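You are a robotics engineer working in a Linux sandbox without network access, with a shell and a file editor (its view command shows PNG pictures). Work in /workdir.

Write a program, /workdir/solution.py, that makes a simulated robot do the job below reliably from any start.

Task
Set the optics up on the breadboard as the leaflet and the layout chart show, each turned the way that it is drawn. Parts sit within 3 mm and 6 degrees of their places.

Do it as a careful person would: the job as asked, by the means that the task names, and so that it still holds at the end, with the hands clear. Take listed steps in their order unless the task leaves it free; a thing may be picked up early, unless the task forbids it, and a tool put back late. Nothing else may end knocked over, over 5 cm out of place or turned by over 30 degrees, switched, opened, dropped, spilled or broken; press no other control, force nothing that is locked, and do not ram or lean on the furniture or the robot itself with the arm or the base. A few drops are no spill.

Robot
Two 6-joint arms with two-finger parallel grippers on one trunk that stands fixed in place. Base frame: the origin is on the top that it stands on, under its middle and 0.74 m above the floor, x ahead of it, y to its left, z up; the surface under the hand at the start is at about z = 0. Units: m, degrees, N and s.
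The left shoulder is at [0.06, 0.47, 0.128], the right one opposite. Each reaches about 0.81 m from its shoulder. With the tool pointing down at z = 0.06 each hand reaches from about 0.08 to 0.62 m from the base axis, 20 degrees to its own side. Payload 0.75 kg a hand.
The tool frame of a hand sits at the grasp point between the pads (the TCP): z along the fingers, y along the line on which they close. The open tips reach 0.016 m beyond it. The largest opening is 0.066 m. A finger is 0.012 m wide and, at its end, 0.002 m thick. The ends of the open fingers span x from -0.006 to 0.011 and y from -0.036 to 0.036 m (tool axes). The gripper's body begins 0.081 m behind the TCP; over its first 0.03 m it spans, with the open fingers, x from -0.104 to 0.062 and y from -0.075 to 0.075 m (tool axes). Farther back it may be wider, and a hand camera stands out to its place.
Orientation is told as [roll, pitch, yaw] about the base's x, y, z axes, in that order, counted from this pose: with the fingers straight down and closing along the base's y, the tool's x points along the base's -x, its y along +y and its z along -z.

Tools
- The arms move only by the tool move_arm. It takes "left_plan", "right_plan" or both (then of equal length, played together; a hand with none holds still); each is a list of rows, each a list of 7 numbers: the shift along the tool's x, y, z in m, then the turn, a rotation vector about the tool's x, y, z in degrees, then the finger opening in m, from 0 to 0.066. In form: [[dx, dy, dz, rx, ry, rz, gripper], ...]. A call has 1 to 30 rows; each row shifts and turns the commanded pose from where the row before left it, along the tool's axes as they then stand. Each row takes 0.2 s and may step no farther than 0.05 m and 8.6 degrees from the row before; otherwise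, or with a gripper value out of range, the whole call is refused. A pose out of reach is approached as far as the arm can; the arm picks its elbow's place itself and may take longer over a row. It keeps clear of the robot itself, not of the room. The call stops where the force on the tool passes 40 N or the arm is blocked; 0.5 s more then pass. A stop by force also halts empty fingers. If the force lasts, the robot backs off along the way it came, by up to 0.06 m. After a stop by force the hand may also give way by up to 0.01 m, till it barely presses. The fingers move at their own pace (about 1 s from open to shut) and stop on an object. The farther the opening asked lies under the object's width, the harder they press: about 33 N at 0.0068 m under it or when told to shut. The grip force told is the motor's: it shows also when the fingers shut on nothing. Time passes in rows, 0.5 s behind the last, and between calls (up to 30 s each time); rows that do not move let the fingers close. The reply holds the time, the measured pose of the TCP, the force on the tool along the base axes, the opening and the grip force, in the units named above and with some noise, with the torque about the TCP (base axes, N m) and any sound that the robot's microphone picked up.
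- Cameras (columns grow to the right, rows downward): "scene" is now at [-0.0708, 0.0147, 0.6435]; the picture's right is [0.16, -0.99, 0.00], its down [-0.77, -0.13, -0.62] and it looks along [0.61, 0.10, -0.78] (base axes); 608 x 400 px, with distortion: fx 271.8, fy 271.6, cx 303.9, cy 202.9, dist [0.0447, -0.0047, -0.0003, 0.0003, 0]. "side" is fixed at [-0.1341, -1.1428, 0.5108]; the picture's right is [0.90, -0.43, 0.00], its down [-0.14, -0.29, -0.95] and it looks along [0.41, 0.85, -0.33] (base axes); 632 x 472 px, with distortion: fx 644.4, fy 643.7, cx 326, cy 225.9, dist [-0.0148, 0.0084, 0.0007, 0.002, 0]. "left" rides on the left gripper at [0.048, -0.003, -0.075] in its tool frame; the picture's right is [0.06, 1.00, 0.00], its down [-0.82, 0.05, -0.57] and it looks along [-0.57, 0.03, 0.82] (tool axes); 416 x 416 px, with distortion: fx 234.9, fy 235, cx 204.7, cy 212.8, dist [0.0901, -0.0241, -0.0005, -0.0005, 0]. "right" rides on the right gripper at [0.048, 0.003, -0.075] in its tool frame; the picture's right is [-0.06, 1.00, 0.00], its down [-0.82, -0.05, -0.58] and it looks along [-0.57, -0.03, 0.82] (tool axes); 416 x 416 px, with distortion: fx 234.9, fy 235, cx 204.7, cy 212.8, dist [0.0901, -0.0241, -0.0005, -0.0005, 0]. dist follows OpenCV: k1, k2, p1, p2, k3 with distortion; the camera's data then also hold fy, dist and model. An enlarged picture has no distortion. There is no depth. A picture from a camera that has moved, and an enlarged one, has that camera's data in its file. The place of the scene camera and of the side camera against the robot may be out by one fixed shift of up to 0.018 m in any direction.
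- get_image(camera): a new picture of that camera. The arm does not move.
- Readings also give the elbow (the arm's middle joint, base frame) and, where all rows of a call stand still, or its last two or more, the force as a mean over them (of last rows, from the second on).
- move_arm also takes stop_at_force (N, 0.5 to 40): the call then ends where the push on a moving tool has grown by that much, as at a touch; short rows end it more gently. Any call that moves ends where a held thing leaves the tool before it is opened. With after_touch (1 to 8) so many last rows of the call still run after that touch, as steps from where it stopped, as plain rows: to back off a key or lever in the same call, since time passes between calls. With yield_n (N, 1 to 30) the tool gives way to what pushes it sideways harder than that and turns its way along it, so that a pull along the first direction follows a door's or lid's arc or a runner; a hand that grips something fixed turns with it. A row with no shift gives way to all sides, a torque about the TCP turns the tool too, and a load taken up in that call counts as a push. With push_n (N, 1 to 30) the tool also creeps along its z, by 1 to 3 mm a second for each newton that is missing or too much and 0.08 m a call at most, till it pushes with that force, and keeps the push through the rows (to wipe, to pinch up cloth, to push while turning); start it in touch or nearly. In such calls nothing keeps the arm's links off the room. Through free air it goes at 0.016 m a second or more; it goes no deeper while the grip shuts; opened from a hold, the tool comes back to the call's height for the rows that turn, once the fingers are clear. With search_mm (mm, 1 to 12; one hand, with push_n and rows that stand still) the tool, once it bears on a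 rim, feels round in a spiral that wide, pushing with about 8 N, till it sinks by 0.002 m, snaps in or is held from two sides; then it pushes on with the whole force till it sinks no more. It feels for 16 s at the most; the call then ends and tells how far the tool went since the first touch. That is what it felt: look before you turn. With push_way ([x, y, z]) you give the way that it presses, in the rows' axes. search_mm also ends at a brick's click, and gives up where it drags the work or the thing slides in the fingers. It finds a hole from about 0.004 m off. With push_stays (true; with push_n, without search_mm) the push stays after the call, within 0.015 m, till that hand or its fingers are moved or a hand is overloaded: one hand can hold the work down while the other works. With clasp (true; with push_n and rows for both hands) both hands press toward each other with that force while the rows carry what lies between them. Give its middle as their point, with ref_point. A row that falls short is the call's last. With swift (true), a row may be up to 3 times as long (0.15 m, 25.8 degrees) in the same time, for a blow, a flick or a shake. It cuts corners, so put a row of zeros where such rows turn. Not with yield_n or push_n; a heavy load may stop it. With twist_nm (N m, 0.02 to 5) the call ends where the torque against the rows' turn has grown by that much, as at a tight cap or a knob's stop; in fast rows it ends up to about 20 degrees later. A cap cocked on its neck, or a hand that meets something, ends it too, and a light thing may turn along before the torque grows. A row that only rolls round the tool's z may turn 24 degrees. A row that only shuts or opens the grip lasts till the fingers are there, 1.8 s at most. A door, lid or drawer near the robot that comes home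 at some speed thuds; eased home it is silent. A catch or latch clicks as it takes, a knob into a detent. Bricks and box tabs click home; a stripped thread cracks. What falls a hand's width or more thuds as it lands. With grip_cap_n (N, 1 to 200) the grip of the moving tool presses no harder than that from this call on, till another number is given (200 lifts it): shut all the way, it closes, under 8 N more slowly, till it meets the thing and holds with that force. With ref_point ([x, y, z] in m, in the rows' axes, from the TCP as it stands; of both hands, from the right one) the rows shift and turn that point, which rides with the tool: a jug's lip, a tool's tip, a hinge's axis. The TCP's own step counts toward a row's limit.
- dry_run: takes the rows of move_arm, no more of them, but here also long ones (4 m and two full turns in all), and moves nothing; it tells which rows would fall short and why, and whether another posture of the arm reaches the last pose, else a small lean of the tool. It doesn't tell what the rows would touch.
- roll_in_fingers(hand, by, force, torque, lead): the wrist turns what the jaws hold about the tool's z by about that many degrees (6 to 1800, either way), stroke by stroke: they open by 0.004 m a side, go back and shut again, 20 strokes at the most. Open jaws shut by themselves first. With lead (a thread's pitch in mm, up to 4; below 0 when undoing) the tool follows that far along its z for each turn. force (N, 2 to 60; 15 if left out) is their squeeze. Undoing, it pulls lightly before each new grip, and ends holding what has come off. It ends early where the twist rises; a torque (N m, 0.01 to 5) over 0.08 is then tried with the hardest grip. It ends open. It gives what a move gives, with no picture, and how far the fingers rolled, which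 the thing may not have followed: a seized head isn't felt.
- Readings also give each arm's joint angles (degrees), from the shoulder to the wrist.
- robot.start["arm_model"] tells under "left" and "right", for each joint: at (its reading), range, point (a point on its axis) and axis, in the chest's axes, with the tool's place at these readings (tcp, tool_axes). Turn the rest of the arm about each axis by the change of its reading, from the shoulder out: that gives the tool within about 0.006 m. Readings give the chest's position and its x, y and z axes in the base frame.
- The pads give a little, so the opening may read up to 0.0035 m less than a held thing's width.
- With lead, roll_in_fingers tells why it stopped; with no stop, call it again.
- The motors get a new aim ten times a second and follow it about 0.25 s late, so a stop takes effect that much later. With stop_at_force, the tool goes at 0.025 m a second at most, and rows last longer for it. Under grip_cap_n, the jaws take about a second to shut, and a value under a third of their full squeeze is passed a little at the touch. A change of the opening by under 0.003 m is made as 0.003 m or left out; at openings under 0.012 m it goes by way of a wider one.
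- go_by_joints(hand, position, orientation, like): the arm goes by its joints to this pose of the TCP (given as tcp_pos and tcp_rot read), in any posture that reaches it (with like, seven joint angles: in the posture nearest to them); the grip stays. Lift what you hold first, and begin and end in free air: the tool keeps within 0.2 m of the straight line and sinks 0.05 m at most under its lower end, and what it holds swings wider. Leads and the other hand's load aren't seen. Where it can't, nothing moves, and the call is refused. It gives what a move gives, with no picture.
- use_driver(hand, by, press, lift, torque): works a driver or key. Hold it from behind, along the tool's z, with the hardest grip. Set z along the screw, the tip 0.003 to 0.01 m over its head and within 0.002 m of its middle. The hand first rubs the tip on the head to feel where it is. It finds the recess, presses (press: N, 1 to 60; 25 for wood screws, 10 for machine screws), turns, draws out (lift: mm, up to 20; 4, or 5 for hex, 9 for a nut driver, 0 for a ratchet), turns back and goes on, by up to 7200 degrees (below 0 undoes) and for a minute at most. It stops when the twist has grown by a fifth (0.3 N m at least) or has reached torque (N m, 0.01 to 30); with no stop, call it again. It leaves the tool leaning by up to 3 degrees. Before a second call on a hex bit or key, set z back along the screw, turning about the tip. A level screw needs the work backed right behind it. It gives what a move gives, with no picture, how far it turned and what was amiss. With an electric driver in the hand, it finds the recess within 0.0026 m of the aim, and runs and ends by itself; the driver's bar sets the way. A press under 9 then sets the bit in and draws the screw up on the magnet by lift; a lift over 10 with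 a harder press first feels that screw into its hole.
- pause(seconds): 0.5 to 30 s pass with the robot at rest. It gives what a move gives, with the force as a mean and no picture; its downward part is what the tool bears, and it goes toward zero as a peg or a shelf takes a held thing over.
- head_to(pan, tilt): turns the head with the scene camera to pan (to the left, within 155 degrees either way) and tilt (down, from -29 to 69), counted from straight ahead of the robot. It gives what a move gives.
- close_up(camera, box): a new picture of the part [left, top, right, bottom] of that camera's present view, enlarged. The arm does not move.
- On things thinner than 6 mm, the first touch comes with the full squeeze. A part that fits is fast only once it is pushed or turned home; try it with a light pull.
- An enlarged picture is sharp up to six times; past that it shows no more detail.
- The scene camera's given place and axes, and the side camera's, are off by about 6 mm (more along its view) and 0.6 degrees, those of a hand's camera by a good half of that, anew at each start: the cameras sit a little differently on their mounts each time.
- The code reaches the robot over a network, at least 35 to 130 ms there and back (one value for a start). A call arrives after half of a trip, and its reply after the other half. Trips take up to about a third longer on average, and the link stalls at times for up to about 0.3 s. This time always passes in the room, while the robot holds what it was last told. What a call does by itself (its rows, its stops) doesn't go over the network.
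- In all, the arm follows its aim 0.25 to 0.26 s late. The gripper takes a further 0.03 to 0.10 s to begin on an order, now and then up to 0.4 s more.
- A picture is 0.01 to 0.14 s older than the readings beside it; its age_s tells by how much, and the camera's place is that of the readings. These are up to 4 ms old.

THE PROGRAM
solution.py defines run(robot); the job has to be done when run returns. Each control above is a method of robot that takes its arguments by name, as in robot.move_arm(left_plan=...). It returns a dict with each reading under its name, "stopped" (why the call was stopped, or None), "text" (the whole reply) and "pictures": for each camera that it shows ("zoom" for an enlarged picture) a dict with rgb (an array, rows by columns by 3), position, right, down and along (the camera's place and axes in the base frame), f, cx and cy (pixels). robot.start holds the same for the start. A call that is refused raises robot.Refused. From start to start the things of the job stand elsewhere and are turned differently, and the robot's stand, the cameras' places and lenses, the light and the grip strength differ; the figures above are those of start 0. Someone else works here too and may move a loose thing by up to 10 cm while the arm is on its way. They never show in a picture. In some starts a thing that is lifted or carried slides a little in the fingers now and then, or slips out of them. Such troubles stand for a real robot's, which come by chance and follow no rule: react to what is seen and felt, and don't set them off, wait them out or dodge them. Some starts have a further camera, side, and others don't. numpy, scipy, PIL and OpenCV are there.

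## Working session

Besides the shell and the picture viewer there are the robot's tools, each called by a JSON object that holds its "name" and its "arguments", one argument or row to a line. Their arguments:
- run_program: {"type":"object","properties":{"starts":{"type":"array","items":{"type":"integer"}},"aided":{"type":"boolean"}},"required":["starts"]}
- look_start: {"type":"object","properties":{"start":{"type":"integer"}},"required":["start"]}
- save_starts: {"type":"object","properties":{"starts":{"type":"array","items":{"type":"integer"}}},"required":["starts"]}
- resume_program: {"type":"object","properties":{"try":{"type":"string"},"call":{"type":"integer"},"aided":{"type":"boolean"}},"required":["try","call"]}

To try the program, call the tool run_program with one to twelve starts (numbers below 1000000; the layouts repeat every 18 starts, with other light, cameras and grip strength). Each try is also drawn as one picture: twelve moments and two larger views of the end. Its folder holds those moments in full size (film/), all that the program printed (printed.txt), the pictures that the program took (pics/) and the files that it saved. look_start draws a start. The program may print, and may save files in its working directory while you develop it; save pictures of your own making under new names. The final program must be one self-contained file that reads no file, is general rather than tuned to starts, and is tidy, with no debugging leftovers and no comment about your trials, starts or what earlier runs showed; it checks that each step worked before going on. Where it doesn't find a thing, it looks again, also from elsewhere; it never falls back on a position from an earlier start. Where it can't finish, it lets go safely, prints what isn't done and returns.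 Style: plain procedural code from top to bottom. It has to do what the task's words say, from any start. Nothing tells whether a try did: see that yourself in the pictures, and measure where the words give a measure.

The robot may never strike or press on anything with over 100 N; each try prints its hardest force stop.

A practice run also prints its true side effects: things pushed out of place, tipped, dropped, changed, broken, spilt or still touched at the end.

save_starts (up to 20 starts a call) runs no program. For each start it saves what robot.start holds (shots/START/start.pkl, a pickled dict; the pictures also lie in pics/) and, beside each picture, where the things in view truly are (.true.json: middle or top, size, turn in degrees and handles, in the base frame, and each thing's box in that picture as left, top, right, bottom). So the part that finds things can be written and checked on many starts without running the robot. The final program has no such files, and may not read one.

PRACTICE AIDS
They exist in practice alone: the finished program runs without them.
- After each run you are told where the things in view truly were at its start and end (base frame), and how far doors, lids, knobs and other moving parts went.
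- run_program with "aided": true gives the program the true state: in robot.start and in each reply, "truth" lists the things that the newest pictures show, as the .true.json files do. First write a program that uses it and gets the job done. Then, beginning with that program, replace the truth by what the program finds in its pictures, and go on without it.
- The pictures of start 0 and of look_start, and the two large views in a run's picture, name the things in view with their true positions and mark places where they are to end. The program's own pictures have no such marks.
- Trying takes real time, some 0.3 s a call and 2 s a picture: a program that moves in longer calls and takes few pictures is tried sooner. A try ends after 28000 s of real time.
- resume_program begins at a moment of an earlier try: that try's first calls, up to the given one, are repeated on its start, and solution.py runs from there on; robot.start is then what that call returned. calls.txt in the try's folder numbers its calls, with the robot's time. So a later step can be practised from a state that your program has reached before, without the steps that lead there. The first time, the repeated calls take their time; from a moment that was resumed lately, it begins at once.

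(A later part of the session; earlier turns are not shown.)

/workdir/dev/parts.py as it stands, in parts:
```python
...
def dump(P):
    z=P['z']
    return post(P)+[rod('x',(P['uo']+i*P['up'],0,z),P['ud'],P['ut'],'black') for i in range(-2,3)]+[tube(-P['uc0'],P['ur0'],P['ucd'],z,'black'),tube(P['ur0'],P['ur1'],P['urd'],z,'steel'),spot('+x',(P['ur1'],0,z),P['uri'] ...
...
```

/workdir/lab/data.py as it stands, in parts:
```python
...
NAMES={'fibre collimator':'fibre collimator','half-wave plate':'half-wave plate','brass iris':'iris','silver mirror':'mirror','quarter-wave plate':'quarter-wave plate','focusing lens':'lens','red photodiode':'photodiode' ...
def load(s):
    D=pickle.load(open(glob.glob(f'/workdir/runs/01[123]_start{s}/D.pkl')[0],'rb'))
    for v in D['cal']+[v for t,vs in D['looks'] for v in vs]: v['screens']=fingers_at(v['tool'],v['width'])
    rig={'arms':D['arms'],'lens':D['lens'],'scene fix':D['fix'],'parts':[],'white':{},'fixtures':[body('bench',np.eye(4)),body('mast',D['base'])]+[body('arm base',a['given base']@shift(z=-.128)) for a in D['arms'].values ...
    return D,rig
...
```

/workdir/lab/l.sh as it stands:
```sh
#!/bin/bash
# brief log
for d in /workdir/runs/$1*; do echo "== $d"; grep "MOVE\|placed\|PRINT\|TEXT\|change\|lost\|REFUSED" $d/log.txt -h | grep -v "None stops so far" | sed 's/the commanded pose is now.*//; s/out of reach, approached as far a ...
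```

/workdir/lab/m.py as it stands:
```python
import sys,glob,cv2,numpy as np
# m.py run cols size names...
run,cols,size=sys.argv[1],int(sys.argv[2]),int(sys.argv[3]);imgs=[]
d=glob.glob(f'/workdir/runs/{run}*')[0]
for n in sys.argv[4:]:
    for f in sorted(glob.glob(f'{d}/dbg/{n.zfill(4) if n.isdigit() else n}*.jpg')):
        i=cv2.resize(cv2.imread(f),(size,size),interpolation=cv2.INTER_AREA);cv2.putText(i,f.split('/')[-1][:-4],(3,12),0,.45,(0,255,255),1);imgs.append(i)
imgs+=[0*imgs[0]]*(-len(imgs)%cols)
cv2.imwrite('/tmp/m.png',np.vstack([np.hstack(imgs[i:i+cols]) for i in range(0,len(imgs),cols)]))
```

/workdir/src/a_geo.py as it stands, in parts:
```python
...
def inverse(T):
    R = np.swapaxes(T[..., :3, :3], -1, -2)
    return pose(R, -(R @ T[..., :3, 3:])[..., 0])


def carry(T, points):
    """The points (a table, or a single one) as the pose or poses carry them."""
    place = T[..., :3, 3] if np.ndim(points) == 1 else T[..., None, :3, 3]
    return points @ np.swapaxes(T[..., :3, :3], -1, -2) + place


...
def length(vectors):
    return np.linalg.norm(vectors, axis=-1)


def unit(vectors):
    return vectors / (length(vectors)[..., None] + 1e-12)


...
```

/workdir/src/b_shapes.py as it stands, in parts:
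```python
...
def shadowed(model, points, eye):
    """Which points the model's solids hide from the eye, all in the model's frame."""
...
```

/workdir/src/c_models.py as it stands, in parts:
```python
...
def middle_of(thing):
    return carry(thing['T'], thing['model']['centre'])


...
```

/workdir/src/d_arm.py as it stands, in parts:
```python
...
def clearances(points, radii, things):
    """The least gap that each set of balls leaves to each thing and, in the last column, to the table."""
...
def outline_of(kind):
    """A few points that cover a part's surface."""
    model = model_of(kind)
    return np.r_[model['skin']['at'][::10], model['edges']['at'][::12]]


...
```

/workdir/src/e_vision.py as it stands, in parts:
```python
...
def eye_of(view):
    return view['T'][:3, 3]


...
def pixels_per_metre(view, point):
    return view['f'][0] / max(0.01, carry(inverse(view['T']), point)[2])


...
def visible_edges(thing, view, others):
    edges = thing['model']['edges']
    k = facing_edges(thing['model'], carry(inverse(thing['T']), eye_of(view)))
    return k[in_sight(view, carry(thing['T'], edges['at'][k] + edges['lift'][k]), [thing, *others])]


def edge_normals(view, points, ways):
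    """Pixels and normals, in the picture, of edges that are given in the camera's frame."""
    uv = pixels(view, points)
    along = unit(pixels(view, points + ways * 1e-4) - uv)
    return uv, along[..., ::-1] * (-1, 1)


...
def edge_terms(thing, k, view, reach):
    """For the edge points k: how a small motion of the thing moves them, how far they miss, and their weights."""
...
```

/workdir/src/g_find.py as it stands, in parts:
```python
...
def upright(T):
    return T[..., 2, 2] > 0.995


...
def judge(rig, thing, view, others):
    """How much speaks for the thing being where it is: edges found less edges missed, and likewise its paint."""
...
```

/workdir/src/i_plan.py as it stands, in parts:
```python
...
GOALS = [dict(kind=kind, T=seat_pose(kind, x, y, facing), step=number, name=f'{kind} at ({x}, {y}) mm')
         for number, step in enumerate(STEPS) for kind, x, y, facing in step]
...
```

```bash
cd /workdir; lab/l.sh 022_start4 | head -8; awk '/MOVE iris/{c++} c==1' runs/022_start4/log.txt | tr -s ' ' | cut -c1-130 | head -70; grep -A3 leaflet shots/2/pics/*scene.true.json | head; python3 -c "
import json,glob
for f in glob.glob('shots/2/pics/*.true.json'):
    d=json.load(open(f))
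    print([ (t) for t in (d if isinstance(d,list) else d['things']) if 'leaf' in str(t)])"
```

```text
== /workdir/runs/022_start4
[186 342s] iris right 2.4/1 w37 30>30 to [100. -40. 20.]
[255 375s] PRINT Setback: the iris does not go in.
[311 403s] PRINT Setback: the iris does not go in.
[367 432s] PRINT Setback: the iris does not go in.
[420 462s] PRINT Setback: the iris does not go in.
[476 491s] PRINT Setback: the iris does not go in.
[527 518s] PRINT Setback: the iris does not go in.
[186 342s] MOVE iris right cost 2.4/1 w37 tilt 30>30 from [ 93.2 -426.4 0.3] up1.00 to [100. -40. 20.] up1.00
[189 344s] look iris share 0.64 score 144
[191 345s] glide [-1.9 1.2 2.2 0.1 0.7 -0.2]
[193 346s] look iris share 0.62 score 125
[194 346s] glide [-1.6 0.4 1.3 0.1 0.7 -0.2]
[194 346s] settled [-1.6 0.4 1.3 0.1 0.7 -0.2]
[195 347s] shut -0.0005
[199 348s] grip iris share 0.55 score 74 [0.5 0.1 0.1 0.1 0.2 0. ]
[199 349s] CARRY iris right cost 2.2/1 w37 tilt 30>31 from [ 94.2 -426.4 1. ] up1.00 to [100. -40. 20.] up1.00
[203 353s] grip iris share 0.54 score 63 [ 1.1 0.1 -1.2 0.4 -1.2 -0. ]
[203 353s] bench bench share 0.68 score 0 [0.6 0.7 2.2 0. 0. 0. ]
[204 354s] glide [-0.7 -0.7 2.4 -0.3 -0.3 0.2]
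[206 355s] grip iris share 0.60 score 67 [ 0.8 -0.1 0. -0.2 -0.6 0.1]
[206 355s] bench bench share 0.67 score 0 [1.1 0.5 2.2 0. 0. 0. ]
[206 355s] sink 10.8 1.4 [0.24, -0.19] 0
[207 355s] sink 2.2 1.0 [0.07, 0.2] 0
[208 356s] sink 0.6 0.6 [-0.13, -0.06] 0
[209 356s] sink 0.6 1.4 [-0.27, 0.15] 4
[210 356s] sink 0.6 1.5 [-0.29, 0.17] 5
[211 357s] sink 0.6 1.6 [-0.32, 0.17] 7
[212 357s] sink 0.5 1.2 [-0.27, 0.02] 8
[213 358s] sink 0.5 1.3 [-0.29, 0.03] 10
[214 358s] sink 0.4 1.3 [-0.29, 0.03] 11
[215 359s] sink 0.4 1.3 [-0.31, 0.0] 12
[216 359s] sink 0.5 1.3 [-0.29, -0.06] 14
[217 359s] sink 0.5 1.3 [-0.27, -0.08] 15
[218 360s] sink 0.5 1.3 [-0.27, -0.08] 17
[221 361s] grip iris share 0.59 score 66 [-0.1 -0. 0. -0.1 -0.1 -0. ]
[221 361s] bench bench share 0.69 score 0 [0.9 0.9 2.1 0. 0. 0. ]
[222 362s] glide [ 0.3 -1.7 3.9 -0.4 0.1 0.1]
[224 363s] grip iris share 0.57 score 66 [ 0. -0. 0. -0. -0. 0.]
[224 363s] bench bench share 0.67 score 0 [1. 0.6 2.2 0. 0. 0. ]
[224 363s] sink 12.4 1.9 [0.42, -0.05] 0
[225 363s] sink 4.3 1.9 [-0.33, -0.28] 0
[226 364s] sink 4.2 1.8 [-0.31, -0.26] 0
[227 364s] sink 3.2 1.6 [0.29, -0.2] 0
[228 364s] sink 2.5 1.1 [0.25, 0.0] 0
[229 365s] sink 1.9 1.5 [-0.26, 0.21] 0
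[230 365s] sink 1.4 1.4 [-0.24, 0.21] 2
[231 366s] sink 0.6 1.1 [-0.21, -0.1] 3
[232 366s] sink 0.6 1.0 [-0.2, -0.08] 7
[233 366s] sink 1.0 2.1 [-0.06, 0.46] 10
[234 367s] sink 0.9 2.0 [-0.04, 0.44] 12
[235 367s] sink 0.6 0.9 [0.17, -0.1] 13
[236 367s] sink 0.6 1.0 [0.17, -0.14] 14
[237 368s] sink 0.4 0.9 [-0.09, 0.17] 16
[238 368s] sink 0.5 1.2 [-0.11, 0.23] 18
[241 370s] grip iris share 0.62 score 72 [ 1. 0.6 0. -0. -0.8 -0. ]
[241 370s] bench bench share 0.68 score 0 [1. 0.8 2. 0. 0. 0. ]
[242 370s] glide [ 0.4 -0.4 -1.7 -0. -0.1 -0.3]
[244 371s] grip iris share 0.60 score 67 [ 0.5 -0.2 0.2 -0.2 -0.3 -0. ]
[244 371s] bench bench share 0.67 score 0 [0.9 0.8 2.1 0. 0. 0. ]
[244 371s] sink 7.1 0.9 [0.2, 0.0] 0
[245 371s] sink 5.9 1.1 [-0.06, -0.23] 0
[246 372s] sink 3.9 1.1 [0.1, -0.23] 0
[247 372s] sink 2.0 0.5 [0.08, 0.08] 0
[248 373s] sink 1.0 0.6 [-0.0, 0.14] 4
[249 373s] sink 1.0 0.8 [-0.07, 0.17] 7
[250 373s] sink 0.9 2.2 [-0.28, 0.4] 10
[251 374s] sink 0.8 1.9 [-0.32, 0.27] 12
[252 374s] sink 0.8 1.8 [-0.32, 0.24] 14
[253 374s] sink 0.7 1.8 [-0.33, 0.23] 15
[254 375s] sink 0.7 2.1 [-0.38, 0.28] 16
[255 375s] PRINT Setback: the iris does not go in.
[256 377s] CARRY iris right cost 4.5/2 w36 tilt 27>28 from [ 94.2 -426.4 1. ] up1.00 to [ -55. -170. 20.] up1.00
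[260 381s] grip iris share 0.52 score 58 [-0.1 -0.1 0. 0. 0. 0. ]
[260 381s] bench bench share 0.70 score 0 [-0.1 -0.7 -0.5 0. 0. 0. ]
[261 382s] glide [ 0.3 0.2 0.9 -0.3 -0. -0.1]
[263 382s] grip iris share 0.52 score 55 [ 0.8 0.1 -0.2 0. -0.6 -0. ]
[263 382s] bench bench share 0.67 score 0 [ 0.2 -0.9 -0.5 0. 0. 0. ]
[]
[]
[]
[]
```

```bash
cd /workdir; python lab/m.py 022_start4 3 416 0199_grip 0206_grip 0206_bench 0244_grip 0263_grip 0263_bench; cat shots/2/pics/000_scene.true.json | head -c 600; ls shots/2/pics
```

```text
{"time_s": 0.0, "things": [{"name": "fibre collimator", "centre": [0.187, -0.205, 0.039], "size": [0.034, 0.034, 0.078], "yaw": 5.0, "tilt": 0, "foot_top_z": [0.0, 0.078], "box": [406, 224, 428, 247]}, {"name": "half-wave plate", "centre": [0.193, 0.422, 0.014], "size": [0.038, 0.021, 0.081], "yaw": 78.0, "tilt": 78, "foot_top_z": [-0.013, 0.041], "box": [130, 205, 166, 223]}, {"name": "brass iris", "centre": [0.496, -0.246, 0.045], "size": [0.038, 0.021, 0.089], "yaw": -36.0, "tilt": 0, "foot_top_z": [0.0, 0.089], "box": [414, 121, 430, 146]}, {"name": "silver mirror", "centre": [0.215, 0.5, 000_left.json
000_left.png
000_left.true.json
000_right.json
000_right.png
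000_right.true.json
000_scene.json
000_scene.png
000_scene.true.json
000_side.json
000_side.png
000_side.true.json
```

View /tmp/m.png

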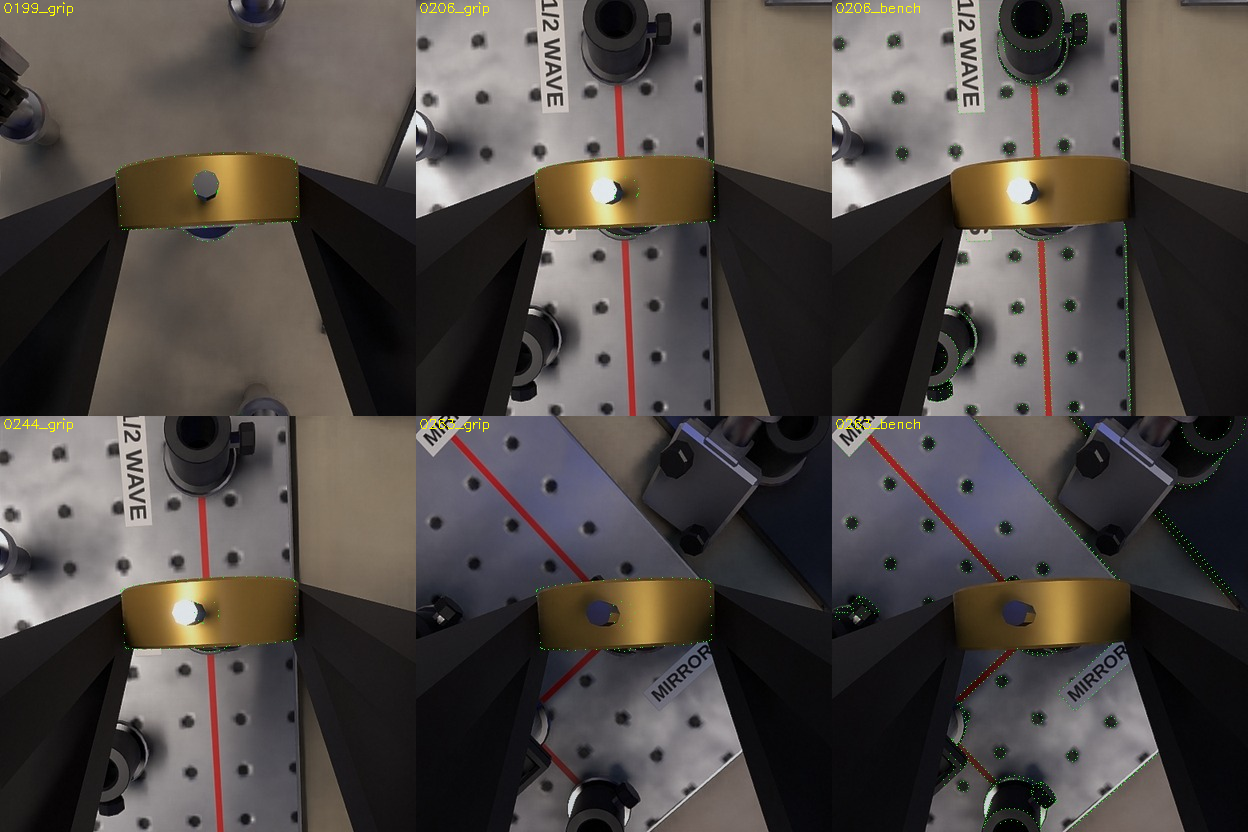

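```bash
cd /workdir; cat > lab/jam.py <<'E'
import sys,glob,re,cv2,numpy as np
imgs=[]
for run in sys.argv[1:]:
  for d in sorted(glob.glob(f'/workdir/runs/{run}*')):
    L=open(d+'/log.txt').read().split('\n'); seen=set(); mv=None
    for i,l in enumerate(L):
        if 'MOVE' in l: mv=i
        if 'does not go in' in l and mv not in seen:
            seen.add(mv); g=[int(re.match(r'\[(\d+)',x)[1]) for x in L[mv:i] if '] grip ' in x]
            print(d[-10:],re.sub(' +',' ',L[mv])[:130],g)
            for n in (g[0],g[2],g[-1]):
                f=glob.glob(f'{d}/dbg/{n:04d}_grip.jpg')[0]; im=cv2.imread(f); cv2.putText(im,d[-7:]+' %d'%n,(3,12),0,.45,(0,255,255),1); imgs.append(cv2.resize(im,(280,280),interpolation=cv2.INTER_AREA))
imgs+=[0*imgs[0]]*(-len(imgs)%6)
cv2.imwrite('/tmp/m.png',np.vstack([np.hstack(imgs[i:i+6]) for i in range(0,len(imgs),6)]))
E
python lab/jam.py 022
```

```text
022_start0 [454 461s] MOVE photodiode right cost 2.2/1 w30 tilt 0>0 from [-183.4 45.8 -0.3] up1.00 to [ 52. -100. 20.] up1.00 [469, 473, 476, 488, 491, 504, 507]
022_start0 [761 678s] MOVE quarter-wave plate right cost 2.4/1 w37 tilt 30>30 from [ -33.2 -351.8 7.8] up1.00 to [-55. 75. 20.] up1.00 [775, 778, 781, 796, 799, 818, 821]
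022_start2 [697 804s] MOVE lens left cost 2.4/1 w37 tilt 30>30 from [-188.6 154.1 -0.7] up1.00 to [ 0. -100. 20.] up1.00 [710, 713, 716, 732, 735, 751, 754]
022_start2 [1834 1482s] MOVE mirror right cost 2.8/1 w38 tilt 43>30 from [-197.9 -249.9 5.5] up0.33 to [ 100. -170. 20.] up1.00 [1848, 1851, 1854, 1870, 1873, 1886, 1889]
022_start3 [164 323s] MOVE iris right cost 2.4/1 w37 tilt 30>30 from [ -98.2 -202. 12.6] up1.00 to [100. -40. 20.] up1.00 [177, 180, 183, 195, 198, 210, 213]
022_start3 [255 372s] MOVE iris right cost 2.4/1 w37 tilt 30>30 from [ 99.6 -170.2 20.6] up1.00 to [100. -40. 20.] up1.00 [268, 271, 274, 293, 296, 311, 314]
022_start4 [186 342s] MOVE iris right cost 2.4/1 w37 tilt 30>30 from [ 93.2 -426.4 0.3] up1.00 to [100. -40. 20.] up1.00 [199, 203, 206, 221, 224, 241, 244]
022_start5 [465 488s] MOVE lens left cost 2.4/1 w37 tilt 30>30 from [ 65.9 428.1 -1.1] up1.00 to [ 0. -100. 20.] up1.00 [478, 481, 484, 503, 506, 525, 528]
022_start5 [713 636s] MOVE mirror right cost 5.9/2 w38 tilt 55>45 from [ 38. -448.5 15.3] up-0.17 to [ -55. -170. 20.] up1.00 [726, 729, 732, 749, 752, 768, 771]
```

View /tmp/m.png

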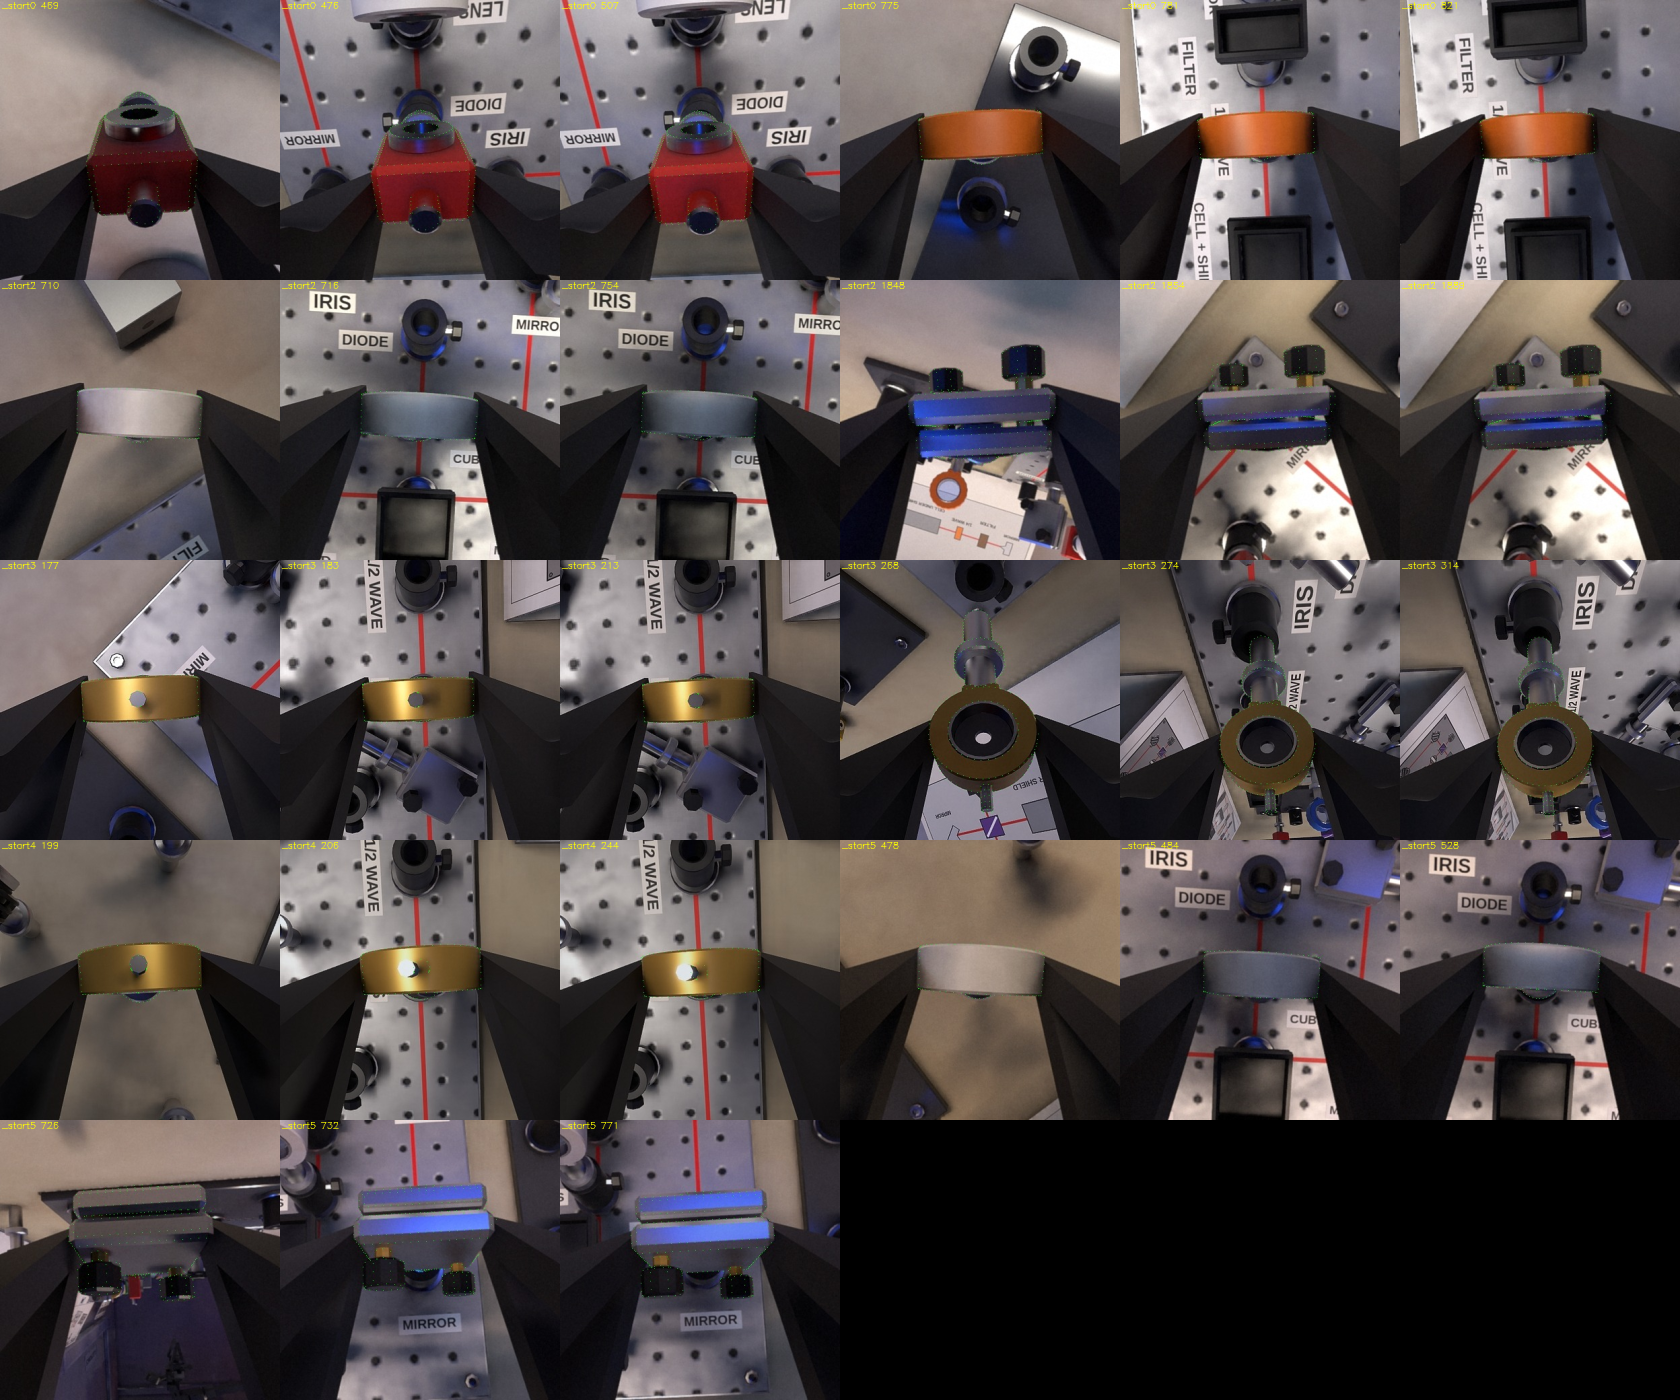

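```bash
cd /workdir; python - <<'E'
import glob,re,numpy as np
for d in sorted(glob.glob('runs/02[02]*')):
    out=[];n=0
    for l in open(d+'/log.txt'):
        if 'MOVE' in l: n=0
        if '] grip ' in l:
            v=np.array(l[l.rindex('[')+1:l.rindex(']')].split(),float);n+=1
            if np.abs(v[3:]).max()>2.5 or np.abs(v[:3]).max()>3: out.append(f"{l.split()[0][1:]}:{l.split()[3][:4]}#{n} {v.round().astype(int).tolist()}".replace(', ',','))
    print(d[5:],*out)
E
lab/l.sh 022_start1 | tail -22 | uniq -f2 ; lab/l.sh 022_start5 | grep -v "no way" | tail -8; grep "shield" runs/022_start5/log.txt | grep -v "no way" | tr -s ' ' | cut -c1-130 | head -20
```

```text
020_start7 885:mirr#2 [0,-6,0,-3,0,0] 907:mirr#4 [2,-9,6,-9,-1,1]
020_start9 680:filt#4 [-1,0,1,0,4,0]
022_start0 210:lens#2 [0,4,-1,4,0,0] 250:half#3 [0,4,0,4,0,0] 660:mirr#1 [-1,-2,0,2,1,-4] 1044:quar#30 [-2,-2,-5,-1,2,0] 1088:quar#36 [-4,0,-2,0,4,1] 1336:vapo#2 [0,-1,0,-4,0,0]
022_start1 667:quar#1 [0,1,1,1,0,3]
022_start2 640:isol#2 [-1,0,-5,0,2,0] 676:fibr#1 [3,1,0,0,-1,0] 1109:lens#42 [0,0,-3,0,0,0] 1322:lens#62 [-3,0,-5,0,2,0] 1615:lens#95 [0,-6,1,-5,0,0] 1817:mirr#1 [-3,4,0,3,4,-1] 1851:mirr#2 [-3,-3,-2,-2,3,0] 1873:mirr#5 [0,3,-1,2,0,0] 1952:mirr#2 [0,0,-4,0,2,0] 2026:filt#2 [-1,0,-2,-1,3,0]
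022_start3 744:mirr#2 [0,1,-5,2,1,0]
022_start4 683:iris#54 [-3,-2,0,-1,3,0] 724:iris#58 [0,-5,1,-5,0,0] 874:iris#1 [-4,-1,1,-1,4,1] 1132:mirr#1 [0,-1,-5,-1,1,0] 1386:mirr#2 [0,-2,-3,-2,0,0]
022_start5 503:lens#4 [7,1,1,1,-6,0]
[616 671s] mirror right 2.2/1 w38 0>0 to [ -55. -170. 20.] => [ 0.4 -0.1 0.5 -0. 0. -0.3]
[654 692s] quarter-wave plate right 2.6/1 w37 26>26 to [-55. 75. 20.] => [ 0.5 -0.5 0.5 -0.1 -0.1 -0.4]
[689 710s] filter right 2.9/1 w16 15>15 to [-55. 125. 64.8] => [ 9.8 11.1 -36.2 -147.1 0. 99.9]
[727 740s] PRINT Setback: there is no way to move the filter.
[739 757s] mirror left 7.4/2 w40 18>8 to [-198.4 240. 14.1] up-0.14
[753 764s] TEXT move_arm stopped in row 2 (left hand): the force on the tool passed its limit at 43 N (the readings are from after the stop); 
[753 764s] PRINT Setback: the left arm stopped in row 2 (left hand): the force on the tool passed its limit at 43 N (the readings are from after the s
[759 774s] mirror left 7.5/2 w40 18>8 to [-276.1 219.2 14.1] up-0.14 => [ 0.4 4.4 -1.1 2.6 0.5 0.3]
[790 802s] mirror left 3.9/1 w38 54>45 to [-55. 175. 20.] => [-0.1 0.2 0.6 0. 0.1 -0.2]
[825 826s] PRINT Setback: there is no way to move the filter.
[852 852s] PRINT Not done: filter at (-55, 125) mm; vapour cell at (-55, -8) mm; beam dump at (-112, -100) mm; splitter cube at (-55, -100) mm; shield
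[1102 866s] splitter cube left 2.6/1 w30 15>15 to [ -55. -100. 67.7] => [-0.3 0.3 4. 0. -0. -0.2]
[1135 884s] splitter cube right 2.0/1 w30 0>0 to [ -55. -100. 67.7] => [ 0.4 0.7 0.3 -0.1 0. 0.1]
[1168 901s] shield left 2.0/1 w40 0>0 to [-55. -8. 67.8]
[1171 905s] PRINT Setback: the shield is not where it was.
[1283 992s] shield right 2.1/1 w40 0>0 to [-55. -8. 67.8]
[1286 995s] PRINT Setback: the shield is not where it was.
[1443 1156s] PRINT Setback: no shield is in sight.
[1528 1223s] PRINT Not done: shield at (-55, -8) mm.
[150 306s] exam shield share 0.21 score -24 [-63. 131.5 27.2 2. 1. 60.6]
[156 314s] exam shield share 0.21 score -24 [ 92.1 -65.2 31. 2. 0.1 41.9]
[167 324s] exam shield share 0.20 score 17 [ 66.2 -270.5 26. 2. 1. 74.1]
[181 335s] exam shield share 0.53 score 162 [-95.7 294. 20.2 1. 1. 67.1]
[1168 901s] MOVE shield left cost 2.0/1 w40 tilt 0>0 from [-95.7 294. 3.8] up1.00 to [-55. -8. 67.8] up1.00
[1171 905s] look shield share 0.41 score 10
[1171 905s] PRINT Setback: the shield is not where it was.
[1199 930s] exam shield share 0.18 score 15 [ 99. -73.1 19.9 2. 1. 66.8]
[1208 937s] exam shield share 0.32 score -4 [ 130.2 -160.4 31.7 3. -0. 44.8]
[1220 945s] exam shield share 0.27 score -23 [132.9 -27.2 32.7 3. 0. 169.1]
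[1226 948s] exam shield share 0.25 score 6 [ 94.5 -29.8 37.9 2. 0.2 114.2]
[1241 960s] exam shield share 0.21 score 27 [109.3 74.4 24.5 3. 1. 63.8]
[1252 970s] exam shield share 0.32 score 20 [123.4 125.8 30.5 3. -0. 43.4]
[1266 982s] exam shield share 0.20 score 27 [ -71. -286. 25.9 2. 0.9 76.3]
[1272 986s] exam shield share 0.13 score -60 [ -21. -303.4 61.1 2. -0.3 59.4]
[1278 989s] exam shield share 0.70 score 138 [ -91.9 -285.5 23.2 1. 1. 90. ]
[1283 992s] MOVE shield right cost 2.1/1 w40 tilt 0>0 from [ -91.9 -285.6 6.8] up1.00 to [-55. -8. 67.8] up1.00
[1286 995s] look shield share 0.34 score -4
[1286 995s] PRINT Setback: the shield is not where it was.
[1314 1020s] exam shield share 0.22 score 1 [ 73. -68.2 23. 2. 1. 66.2]
```

```bash
cd /workdir; awk '/\[(68[9]|69|7[0-5])[0-9]* /' runs/022_start1/log.txt | grep -v "^\[[67][0-9] " | tr -s ' ' | cut -c1-140 | grep -v "sink" | head -40; python - <<'E'
import cv2,glob,numpy as np
fs=[glob.glob('/workdir/runs/022_start5/dbg/0181*.jpg')[0],glob.glob('/workdir/runs/022_start5/dbg/1278*.jpg')[0]]+sorted(glob.glob('/workdir/runs/022_start1/dbg/07[125]*.jpg'))
print([f[-14:] for f in fs])
ims=[cv2.resize(cv2.imread(f),(330,330),interpolation=cv2.INTER_AREA) for f in fs]
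for i,f in zip(ims,fs): cv2.putText(i,f[-14:],(3,12),0,.45,(0,255,255),1)
ims+=[0*ims[0]]*(-len(ims)%4)
cv2.imwrite('/tmp/m.png',np.vstack([np.hstack(ims[i:i+4]) for i in range(0,len(ims),4)]))
E
```

```text
[689 710s] MOVE filter right cost 2.9/1 w16 tilt 15>15 from [-195. -302.8 0.6] up1.00 to [-55. 125. 64.8] up1.00
[692 712s] look filter share 0.96 score 149
[694 713s] glide [-0.1 0.6 -0.1 0.1 0.3 -0.2]
[696 713s] look filter share 0.96 score 140
[697 714s] glide [ 0.4 0. 0.7 -0.1 0.4 -0.4]
[697 714s] settled [ 0.4 0. 0.7 -0.1 0.4 -0.4]
[698 714s] shut -0.0012
[702 716s] grip filter share 0.87 score 95 [-0. 0.3 -0. -0.1 -0. 0. ]
[702 716s] CARRY filter right cost 2.6/1 w15 tilt 15>16 from [-195.3 -303. 0.3] up1.00 to [-55. 125. 64.8] up1.00
[705 720s] grip filter share 0.73 score 55 [ 0.1 0.9 0.4 1.7 -0.1 -0.1]
[705 720s] bench bench share 0.66 score 0 [1. 1.7 0.8 0. 0. 0. ]
[706 721s] glide [ 0.5 -0. -5.6 0.1 -0.3 -0.1]
[708 722s] grip filter share 0.74 score 51 [-0. 0. -0. -0. -0. 0.]
[708 722s] bench bench share 0.66 score 0 [0.4 0.9 0.7 0. 0. 0. ]
[722 734s] look filter share 0.47 score 54
[722 734s] placed [ 9.8 11.1 -36.2 -147.1 0. 99.9]
[722 734s] SNAP
[727 740s] PRINT Setback: there is no way to move the filter.
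[727 740s] SNAP
[730 743s] PRINT Setback: there is no way to move the filter.
[730 743s] SNAP
[733 746s] PRINT Setback: there is no way to move the filter.
[733 746s] SNAP
[736 748s] SNAP
[739 757s] MOVE mirror left cost 7.4/2 w40 tilt 18>8 from [ 20.7 228.7 12.4] up-0.05 to [-198.4 240. 14.1] up-0.14
[742 760s] look mirror share 0.50 score 208
[744 760s] glide [ 1.3 1.1 -0.9 0. 0.2 -0.2]
[746 761s] look mirror share 0.56 score 239
[747 762s] glide [-3.5 3.1 -7.1 -0.6 -1.1 -0.1]
[753 764s] TEXT move_arm stopped in row 2 (left hand): the force on the tool passed its limit at 43 N (the readings are from after the stop)
[753 764s] PRINT Setback: the left arm stopped in row 2 (left hand): the force on the tool passed its limit at 43 N (the readings are from a
[753 764s] SNAP
[759 774s] MOVE mirror left cost 7.5/2 w40 tilt 18>8 from [ 20.6 228.3 11.7] up-0.05 to [-276.1 219.2 14.1] up-0.14
['/0181_exam.jpg', '/1278_exam.jpg', '/0722_look.jpg']
```

View /tmp/m.png

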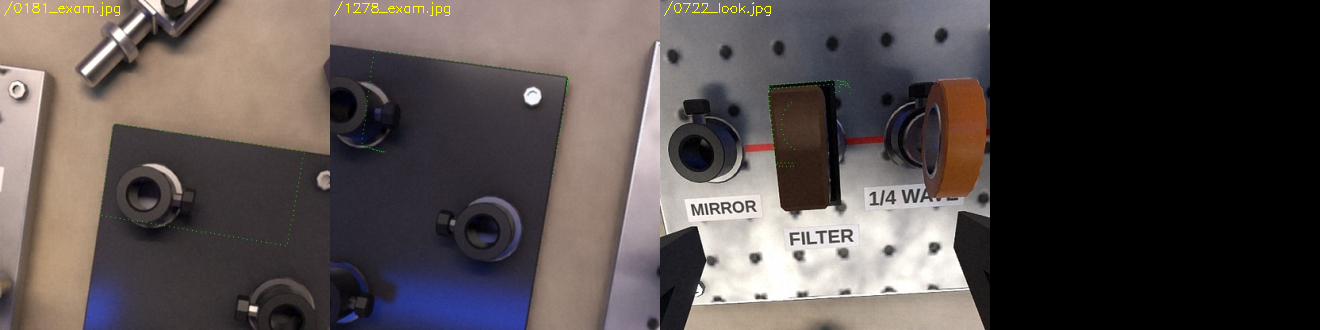

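```bash
cd /workdir; ls runs/022_start1/pics | sed -n '1,6p;200,206p'; ls runs/022_start1/pics | wc -l; sed -n '718,724p' runs/022_start1/calls.txt | cut -c1-150; ls runs/022_start1/dbg | wc -l; du -sh runs/022_start1/*/; python - <<'E'
import json
for s in (5,):
    for t in json.load(open(f'shots/{s}/pics/000_scene.true.json'))['things']: print(t['name'],t['centre'],t['box'])
import glob
for f in glob.glob('shots/2/pics/*.true.json')+glob.glob('shots/*/pics/000_side.true.json'):
    print(f[6:9],[(t['name'],t['centre'],t['yaw']) for t in json.load(open(f))['things'] if 'l' == t['name'][0]])
E
```

```text
000_left.json
000_left.png
000_right.json
000_right.png
000_scene.json
000_scene.png
359_zoom.png
362_zoom.json
362_zoom.png
374_zoom.json
374_zoom.png
377_zoom.json
377_zoom.png
512
718 981.2 s move_arm
719 982.9 s move_arm
720 984.1 s move_arm
721 985.2 s pause
722 985.3 s close_up
723 996.1 s move_arm
724 996.9 s go_by_joints
294
7.5M	runs/022_start1/dbg/
3.0M	runs/022_start1/film/
80M	runs/022_start1/pics/
fibre collimator [0.245, -0.104, 0.052] [348, 155, 363, 176]
half-wave plate [0.327, 0.251, 0.053] [216, 119, 230, 143]
brass iris [0.526, -0.148, 0.045] [363, 75, 375, 101]
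silver mirror [0.508, -0.003, 0.026] [310, 86, 327, 105]
silver mirror [0.425, -0.125, 0.029] [344, 109, 374, 126]
silver mirror [0.188, 0.303, 0.016] [182, 171, 212, 198]
quarter-wave plate [0.199, -0.292, 0.041] [420, 178, 439, 198]
focusing lens [0.425, 0.478, 0.041] [142, 89, 164, 114]
red photodiode [0.376, 0.545, 0.047] [109, 98, 136, 125]
beam dump [0.518, -0.28, 0.039] [406, 80, 424, 105]
optical isolator [0.573, -0.473, 0.013] [465, 81, 479, 98]
splitter cube [0.203, 0.411, 0.015] [150, 166, 169, 183]
vapour cell [0.167, -0.343, 0.014] [438, 191, 456, 222]
magnetic shield [0.057, 0.297, 0.017] [174, 210, 201, 250]
filter block [0.279, -0.44, 0.018] [471, 160, 487, 179]
leaflet [0.618, 0.278, 0.133] [139, -4, 301, 95]
2/p [('layout chart', [0.639, -0.27, 0.133], -88.0)]
2/p [('layout chart', [0.639, -0.27, 0.133], -88.0)]
2/p [('layout chart', [0.639, -0.27, 0.133], -88.0)]
2/p [('layout chart', [0.639, -0.27, 0.133], -88.0)]
3/p [('leaflet', [0.614, 0.268, 0.133], -90.0)]
8/p [('layout chart', [0.669, -0.225, 0.133], -90.0)]
5/p [('leaflet', [0.618, 0.278, 0.133], -88.0)]
17/ [('leaflet', [0.658, 0.262, 0.133], -89.0)]
9/p [('layout chart', [0.669, -0.275, 0.133], -90.0)]
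2/p [('layout chart', [0.639, -0.27, 0.133], -88.0)]
11/ [('layout chart', [0.671, -0.275, 0.133], -90.0)]
13/ [('layout chart', [0.569, -0.125, 0.133], -90.0)]
6/p [('layout chart', [0.669, -0.125, 0.133], -90.0)]
14/ [('leaflet', [0.669, 0.275, 0.133], -90.0)]
7/p [('leaflet', [0.659, 0.283, 0.133], -90.0)]
0/p [('layout chart', [0.669, -0.175, 0.133], -90.0)]
10/ [('leaflet', [0.521, 0.362, 0.133], -81.0)]
15/ [('layout chart', [0.616, -0.24, 0.133], -90.0)]
12/ [('leaflet', [0.644, 0.296, 0.133], -85.0)]
16/ [('layout chart', [0.608, -0.133, 0.133], -88.0)]
4/p [('leaflet', [0.633, 0.308, 0.133], -92.0)]
1/p [('layout chart', [0.641, -0.299, 0.133], -90.0)]
```

```bash
cd /workdir/lab; export OMP_NUM_THREADS=1 OPENBLAS_NUM_THREADS=1; cat > ds.py <<'E'
from data import *
from j_act import *
import os,harness
def load_trace(f):
    d=os.path.dirname(os.path.dirname(f)); n=int(os.path.basename(f)[:4])
    D=harness.fat(pickle.load(open(f,'rb')))
    while not glob.glob(f'{d}/pics/{n:03d}_*.png'): n-=1
    D['view']['rgb']=cv2.imread(glob.glob(f'{d}/pics/{n:03d}_*.png')[0])[...,::-1].copy()
    return D
def rig_of(d):
    return harness.fat(pickle.load(open(sorted(glob.glob(d+'/snap*.pkl'),key=lambda f:int(f.split('snap')[-1][:-4]))[-1],'rb')))
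def truth(s,rig):
    out={}
    for f in glob.glob(f'/workdir/shots/{s%18}/pics/*.true.json'):
        for t in json.load(open(f))['things']:
            if t['name'] in NAMES: out[tuple(t['centre'])]=(NAMES[t['name']],carry(rig['fixtures'][1]['T'],np.array(t['centre'])))
    return list(out.values())
E
cat > ds1.py <<'E'
from ds import *
def feats(rig,thing,view,others):
    model=thing['model'];edges=model['edges'];k=visible_edges(thing,view,others)
    if len(k)<5: return None
    ppm=pixels_per_metre(view,middle_of(thing));tol=max(1.0,0.0005*ppm)
    _,miss,sure,weight=edge_terms(thing,k,view,tol)
    eye=carry(inverse(thing['T']),eye_of(view));rays=unit(eye-edges['at'][k]);across=np.cross(edges['way'][k],rays)
    seen=3*weight*length(across);found=sure*(np.abs(miss)<tol)
    behind=eye+1.3*(edges['at'][k]-eye)
    outer=~(shadowed(model,behind+0.002*unit(across),eye)&shadowed(model,behind-0.002*unit(across),eye))
    M=inverse(view['T'])@thing['T'];uv,nr=edge_normals(view,carry(M,edges['at'][k]),edges['way'][k]@M[:3,:3].T)
    old=np.zeros(len(k),bool)
    for o in others:
        j=visible_edges(o,view,[]);e=o['model']['edges'];M=inverse(view['T'])@o['T']
        if not len(j): continue
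        u2,n2=edge_normals(view,carry(M,e['at'][j]),e['way'][j]@M[:3,:3].T)
        d=uv[:,None]-u2
        old|=((np.abs((d*n2).sum(-1))<0.0012*ppm)&(length(d)<0.0025*ppm)&(np.abs(nr@n2.T)>0.97)).any(1)
    f=lambda m:(seen[m].sum(),(seen*found)[m].sum()/max(1e-9,seen[m].sum()))
    sc=judge(rig,thing,view,others);paint=sc if thing['kind']=='mirror' or upright(thing['T']) else (sc+10)/.85
    pen=clearances(carry(thing['T'],outline_of(thing['kind']))[None],0,others[:1])[0]*1e3
    return [*f(outer&~old),*f(outer&old),*f(~outer),paint-seen@(found-0.3),sc,thing['share'],*pen]
rows=[]
for d in sorted(glob.glob('/workdir/runs/02[02]*')+glob.glob('/workdir/runs/017*')):
    rig=rig_of(d);tr=truth(int(d.split('start')[1]),rig)
    for f in sorted(glob.glob(d+'/dbg/*exam.pkl')+glob.glob(d+'/dbg/*look.pkl')):
        D=load_trace(f);t=D['thing']
        x=feats(rig,t,D['view'],D['others'])
        if x is None: continue
        ok=any(k==t['kind'] and length(p-middle_of(t))<0.012 for k,p in tr) or any(g['kind']==t['kind'] and length(g['T'][:3,3]-t['T'][:3,3])<.004 for g in GOALS)
        rows.append((f,t['kind'],ok,x))
pickle.dump(rows,open('/tmp/ds1.pkl','wb'))
E
python ds1.py; python - <<'E'
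import pickle,numpy as np
np.set_printoptions(linewidth=200,suppress=True,precision=2)
R=pickle.load(open('/tmp/ds1.pkl','rb'))
print(len(R))
def show(r): x=r[3];print(r[0][14:-4].replace('/dbg',''),r[1][:6],f"out {x[0]:.0f}/{x[1]:.2f} old {x[2]:.0f}/{x[3]:.2f} in {x[4]:.0f}/{x[5]:.2f} paint {x[6]:.0f} sc {x[7]:.0f} sh {x[8]:.2f} pen {x[9]:.0f} {x[10]:.0f}")
print('TRUE worst');[show(r) for r in sorted([r for r in R if r[2]],key=lambda r:r[3][1])[:16]]
print('EXAM unlabelled best');[show(r) for r in sorted([r for r in R if not r[2] and 'exam' in r[0]],key=lambda r:-r[3][1])[:26]]
print('LOOK unlabelled worst');[show(r) for r in sorted([r for r in R if not r[2] and 'look' in r[0]],key=lambda r:r[3][1])[:10]]
E
```

```text
799
TRUE worst
020_start7/1136_look splitt out 8/0.00 old 215/0.25 in 79/0.09 paint -68 sc -98 sh 0.68 pen -4 60
017_start7/0127_exam mirror out 319/0.01 old 0/0.00 in 392/0.02 paint -28 sc -231 sh 0.35 pen 60 -1
022_start3/1179_look shield out 229/0.01 old 14/0.00 in 0/0.00 paint -91 sc -163 sh 0.76 pen -0 60
022_start0/0102_exam quarte out 174/0.01 old 0/0.00 in 63/0.16 paint -39 sc -99 sh 0.68 pen 0 8
017_start9/0214_look half-w out 125/0.01 old 7/0.26 in 102/0.01 paint -37 sc -103 sh 0.65 pen -7 20
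022_start3/0391_look iris out 134/0.01 old 46/0.01 in 181/0.01 paint -59 sc -163 sh 0.58 pen -7 21
022_start4/1334_look filter out 141/0.01 old 26/0.04 in 119/0.04 paint -67 sc -145 sh 0.50 pen -4 60
022_start0/0114_exam shield out 261/0.01 old 0/0.00 in 56/0.01 paint -75 sc -167 sh 0.89 pen 43 -1
020_start7/0369_look isolat out 76/0.01 old 158/0.19 in 137/0.08 paint -44 sc -113 sh 0.69 pen -4 60
022_start2/0668_look fibre  out 221/0.01 old 0/0.00 in 201/0.09 paint -75 sc -180 sh 0.57 pen 46 1
022_start1/0132_exam mirror out 317/0.01 old 0/0.00 in 180/0.02 paint 23 sc -117 sh 0.44 pen 1 13
022_start3/1107_look beam d out 205/0.01 old 16/0.00 in 323/0.09 paint -32 sc -163 sh 0.65 pen -7 21
020_start7/1144_look shield out 244/0.02 old 0/0.00 in 0/0.00 paint -133 sc -202 sh 0.74 pen 26 -1
020_start7/0137_exam vapour out 219/0.02 old 0/0.00 in 52/0.10 paint -2 sc -75 sh 0.61 pen 60 1
022_start5/0664_look photod out 195/0.02 old 6/0.00 in 192/0.03 paint -60 sc -168 sh 0.64 pen -7 20
022_start2/0656_look isolat out 48/0.02 old 189/0.08 in 128/0.04 paint -73 sc -162 sh 0.84 pen -4 60
EXAM unlabelled best
022_start3/0101_exam iris out 138/0.22 old 12/0.11 in 142/0.06 paint -50 sc -98 sh 0.62 pen -0 13
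022_start3/0081_exam photod out 163/0.20 old 0/0.00 in 134/0.06 paint -45 sc -93 sh 0.58 pen 20 -1
022_start3/0089_exam filter out 163/0.20 old 0/0.00 in 59/0.08 paint -48 sc -78 sh 0.73 pen 60 0
022_start5/1199_exam shield out 37/0.19 old 14/0.06 in 44/0.00 paint -79 sc -100 sh 0.18 pen -6 3
022_start3/0084_exam splitt out 228/0.19 old 0/0.00 in 220/0.15 paint -73 sc -132 sh 0.65 pen 60 1
022_start3/0092_exam isolat out 217/0.18 old 0/0.00 in 182/0.15 paint -62 sc -115 sh 0.72 pen 30 0
022_start2/0275_exam beam d out 232/0.18 old 55/0.30 in 253/0.15 paint -10 sc -75 sh 0.22 pen -10 9
022_start5/0081_exam splitt out 180/0.17 old 0/0.00 in 131/0.09 paint -58 sc -108 sh 0.89 pen 17 -0
022_start5/1354_exam shield out 76/0.17 old 104/0.06 in 40/0.01 paint -40 sc -84 sh 0.22 pen 4 12
022_start5/0094_exam photod out 137/0.15 old 0/0.00 in 130/0.15 paint -55 sc -95 sh 0.58 pen 60 -1
022_start5/1374_exam shield out 44/0.15 old 104/0.13 in 109/0.05 paint -31 sc -80 sh 0.23 pen -5 -3
017_start7/0223_exam mirror out 157/0.15 old 14/0.52 in 311/0.12 paint -4 sc -82 sh 0.22 pen -12 -2
017_start7/0247_exam mirror out 36/0.14 old 24/0.05 in 47/0.01 paint -4 sc -29 sh 0.13 pen -11 -1
022_start5/1314_exam shield out 72/0.14 old 13/0.15 in 115/0.07 paint -126 sc -166 sh 0.22 pen -8 7
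022_start4/1535_exam splitt out 222/0.14 old 0/0.00 in 229/0.12 paint -78 sc -155 sh 0.71 pen 60 -0
022_start2/0619_exam isolat out 213/0.14 old 0/0.00 in 187/0.05 paint 29 sc -53 sh 0.75 pen 60 0
022_start5/0181_exam shield out 112/0.14 old 132/0.03 in 0/0.00 paint -59 sc -113 sh 0.53 pen -3 4
022_start5/0100_exam fibre  out 202/0.14 old 3/0.00 in 207/0.07 paint -62 sc -144 sh 0.59 pen -1 12
022_start0/1139_exam quarte out 228/0.14 old 0/0.00 in 132/0.12 paint -74 sc -125 sh 0.60 pen 57 0
022_start3/0150_exam beam d out 178/0.13 old 9/0.05 in 325/0.07 paint -10 sc -116 sh 0.23 pen 1 14
022_start4/0098_exam filter out 158/0.13 old 0/0.00 in 44/0.20 paint -43 sc -74 sh 0.84 pen 6 -1
022_start5/1340_exam shield out 61/0.12 old 31/0.01 in 131/0.06 paint -78 sc -120 sh 0.18 pen -7 4
022_start5/0089_exam filter out 202/0.12 old 0/0.00 in 26/0.15 paint -59 sc -99 sh 0.81 pen 60 0
022_start4/0089_exam isolat out 211/0.12 old 0/0.00 in 206/0.14 paint -80 sc -151 sh 0.83 pen 60 0
022_start2/0323_exam beam d out 218/0.11 old 0/0.00 in 357/0.13 paint -31 sc -122 sh 0.06 pen -5 15
022_start3/0144_exam mirror out 236/0.11 old 6/0.00 in 241/0.14 paint -2 sc -87 sh 0.60 pen -0 12
LOOK unlabelled worst
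022_start3/0550_look fibre  out 192/0.01 old 0/0.00 in 167/0.03 paint -60 sc -162 sh 0.67 pen -0 8
022_start3/1044_look vapour out 220/0.01 old 0/0.00 in 50/0.01 paint -11 sc -90 sh 0.52 pen 60 -0
022_start3/0434_look half-w out 136/0.01 old 4/0.01 in 117/0.01 paint -52 sc -127 sh 0.52 pen -7 20
022_start3/0735_look mirror out 237/0.01 old 27/0.17 in 331/0.08 paint -5 sc -151 sh 0.39 pen 60 1
022_start4/1577_look shield out 243/0.02 old 0/0.00 in 0/0.00 paint -132 sc -200 sh 0.61 pen 60 -1
022_start4/1276_look quarte out 196/0.02 old 4/0.01 in 159/0.07 paint -60 sc -153 sh 0.51 pen 60 1
022_start3/0731_look mirror out 243/0.02 old 9/0.00 in 310/0.10 paint -1 sc -135 sh 0.55 pen 57 0
022_start3/0898_look quarte out 111/0.02 old 7/0.02 in 23/0.06 paint -36 sc -74 sh 0.64 pen -1 12
022_start1/0179_look iris out 235/0.02 old 0/0.00 in 177/0.02 paint -47 sc -148 sh 0.55 pen 60 1
022_start4/1272_look quarte out 194/0.02 old 4/0.03 in 159/0.06 paint -59 sc -151 sh 0.52 pen 60 0
```

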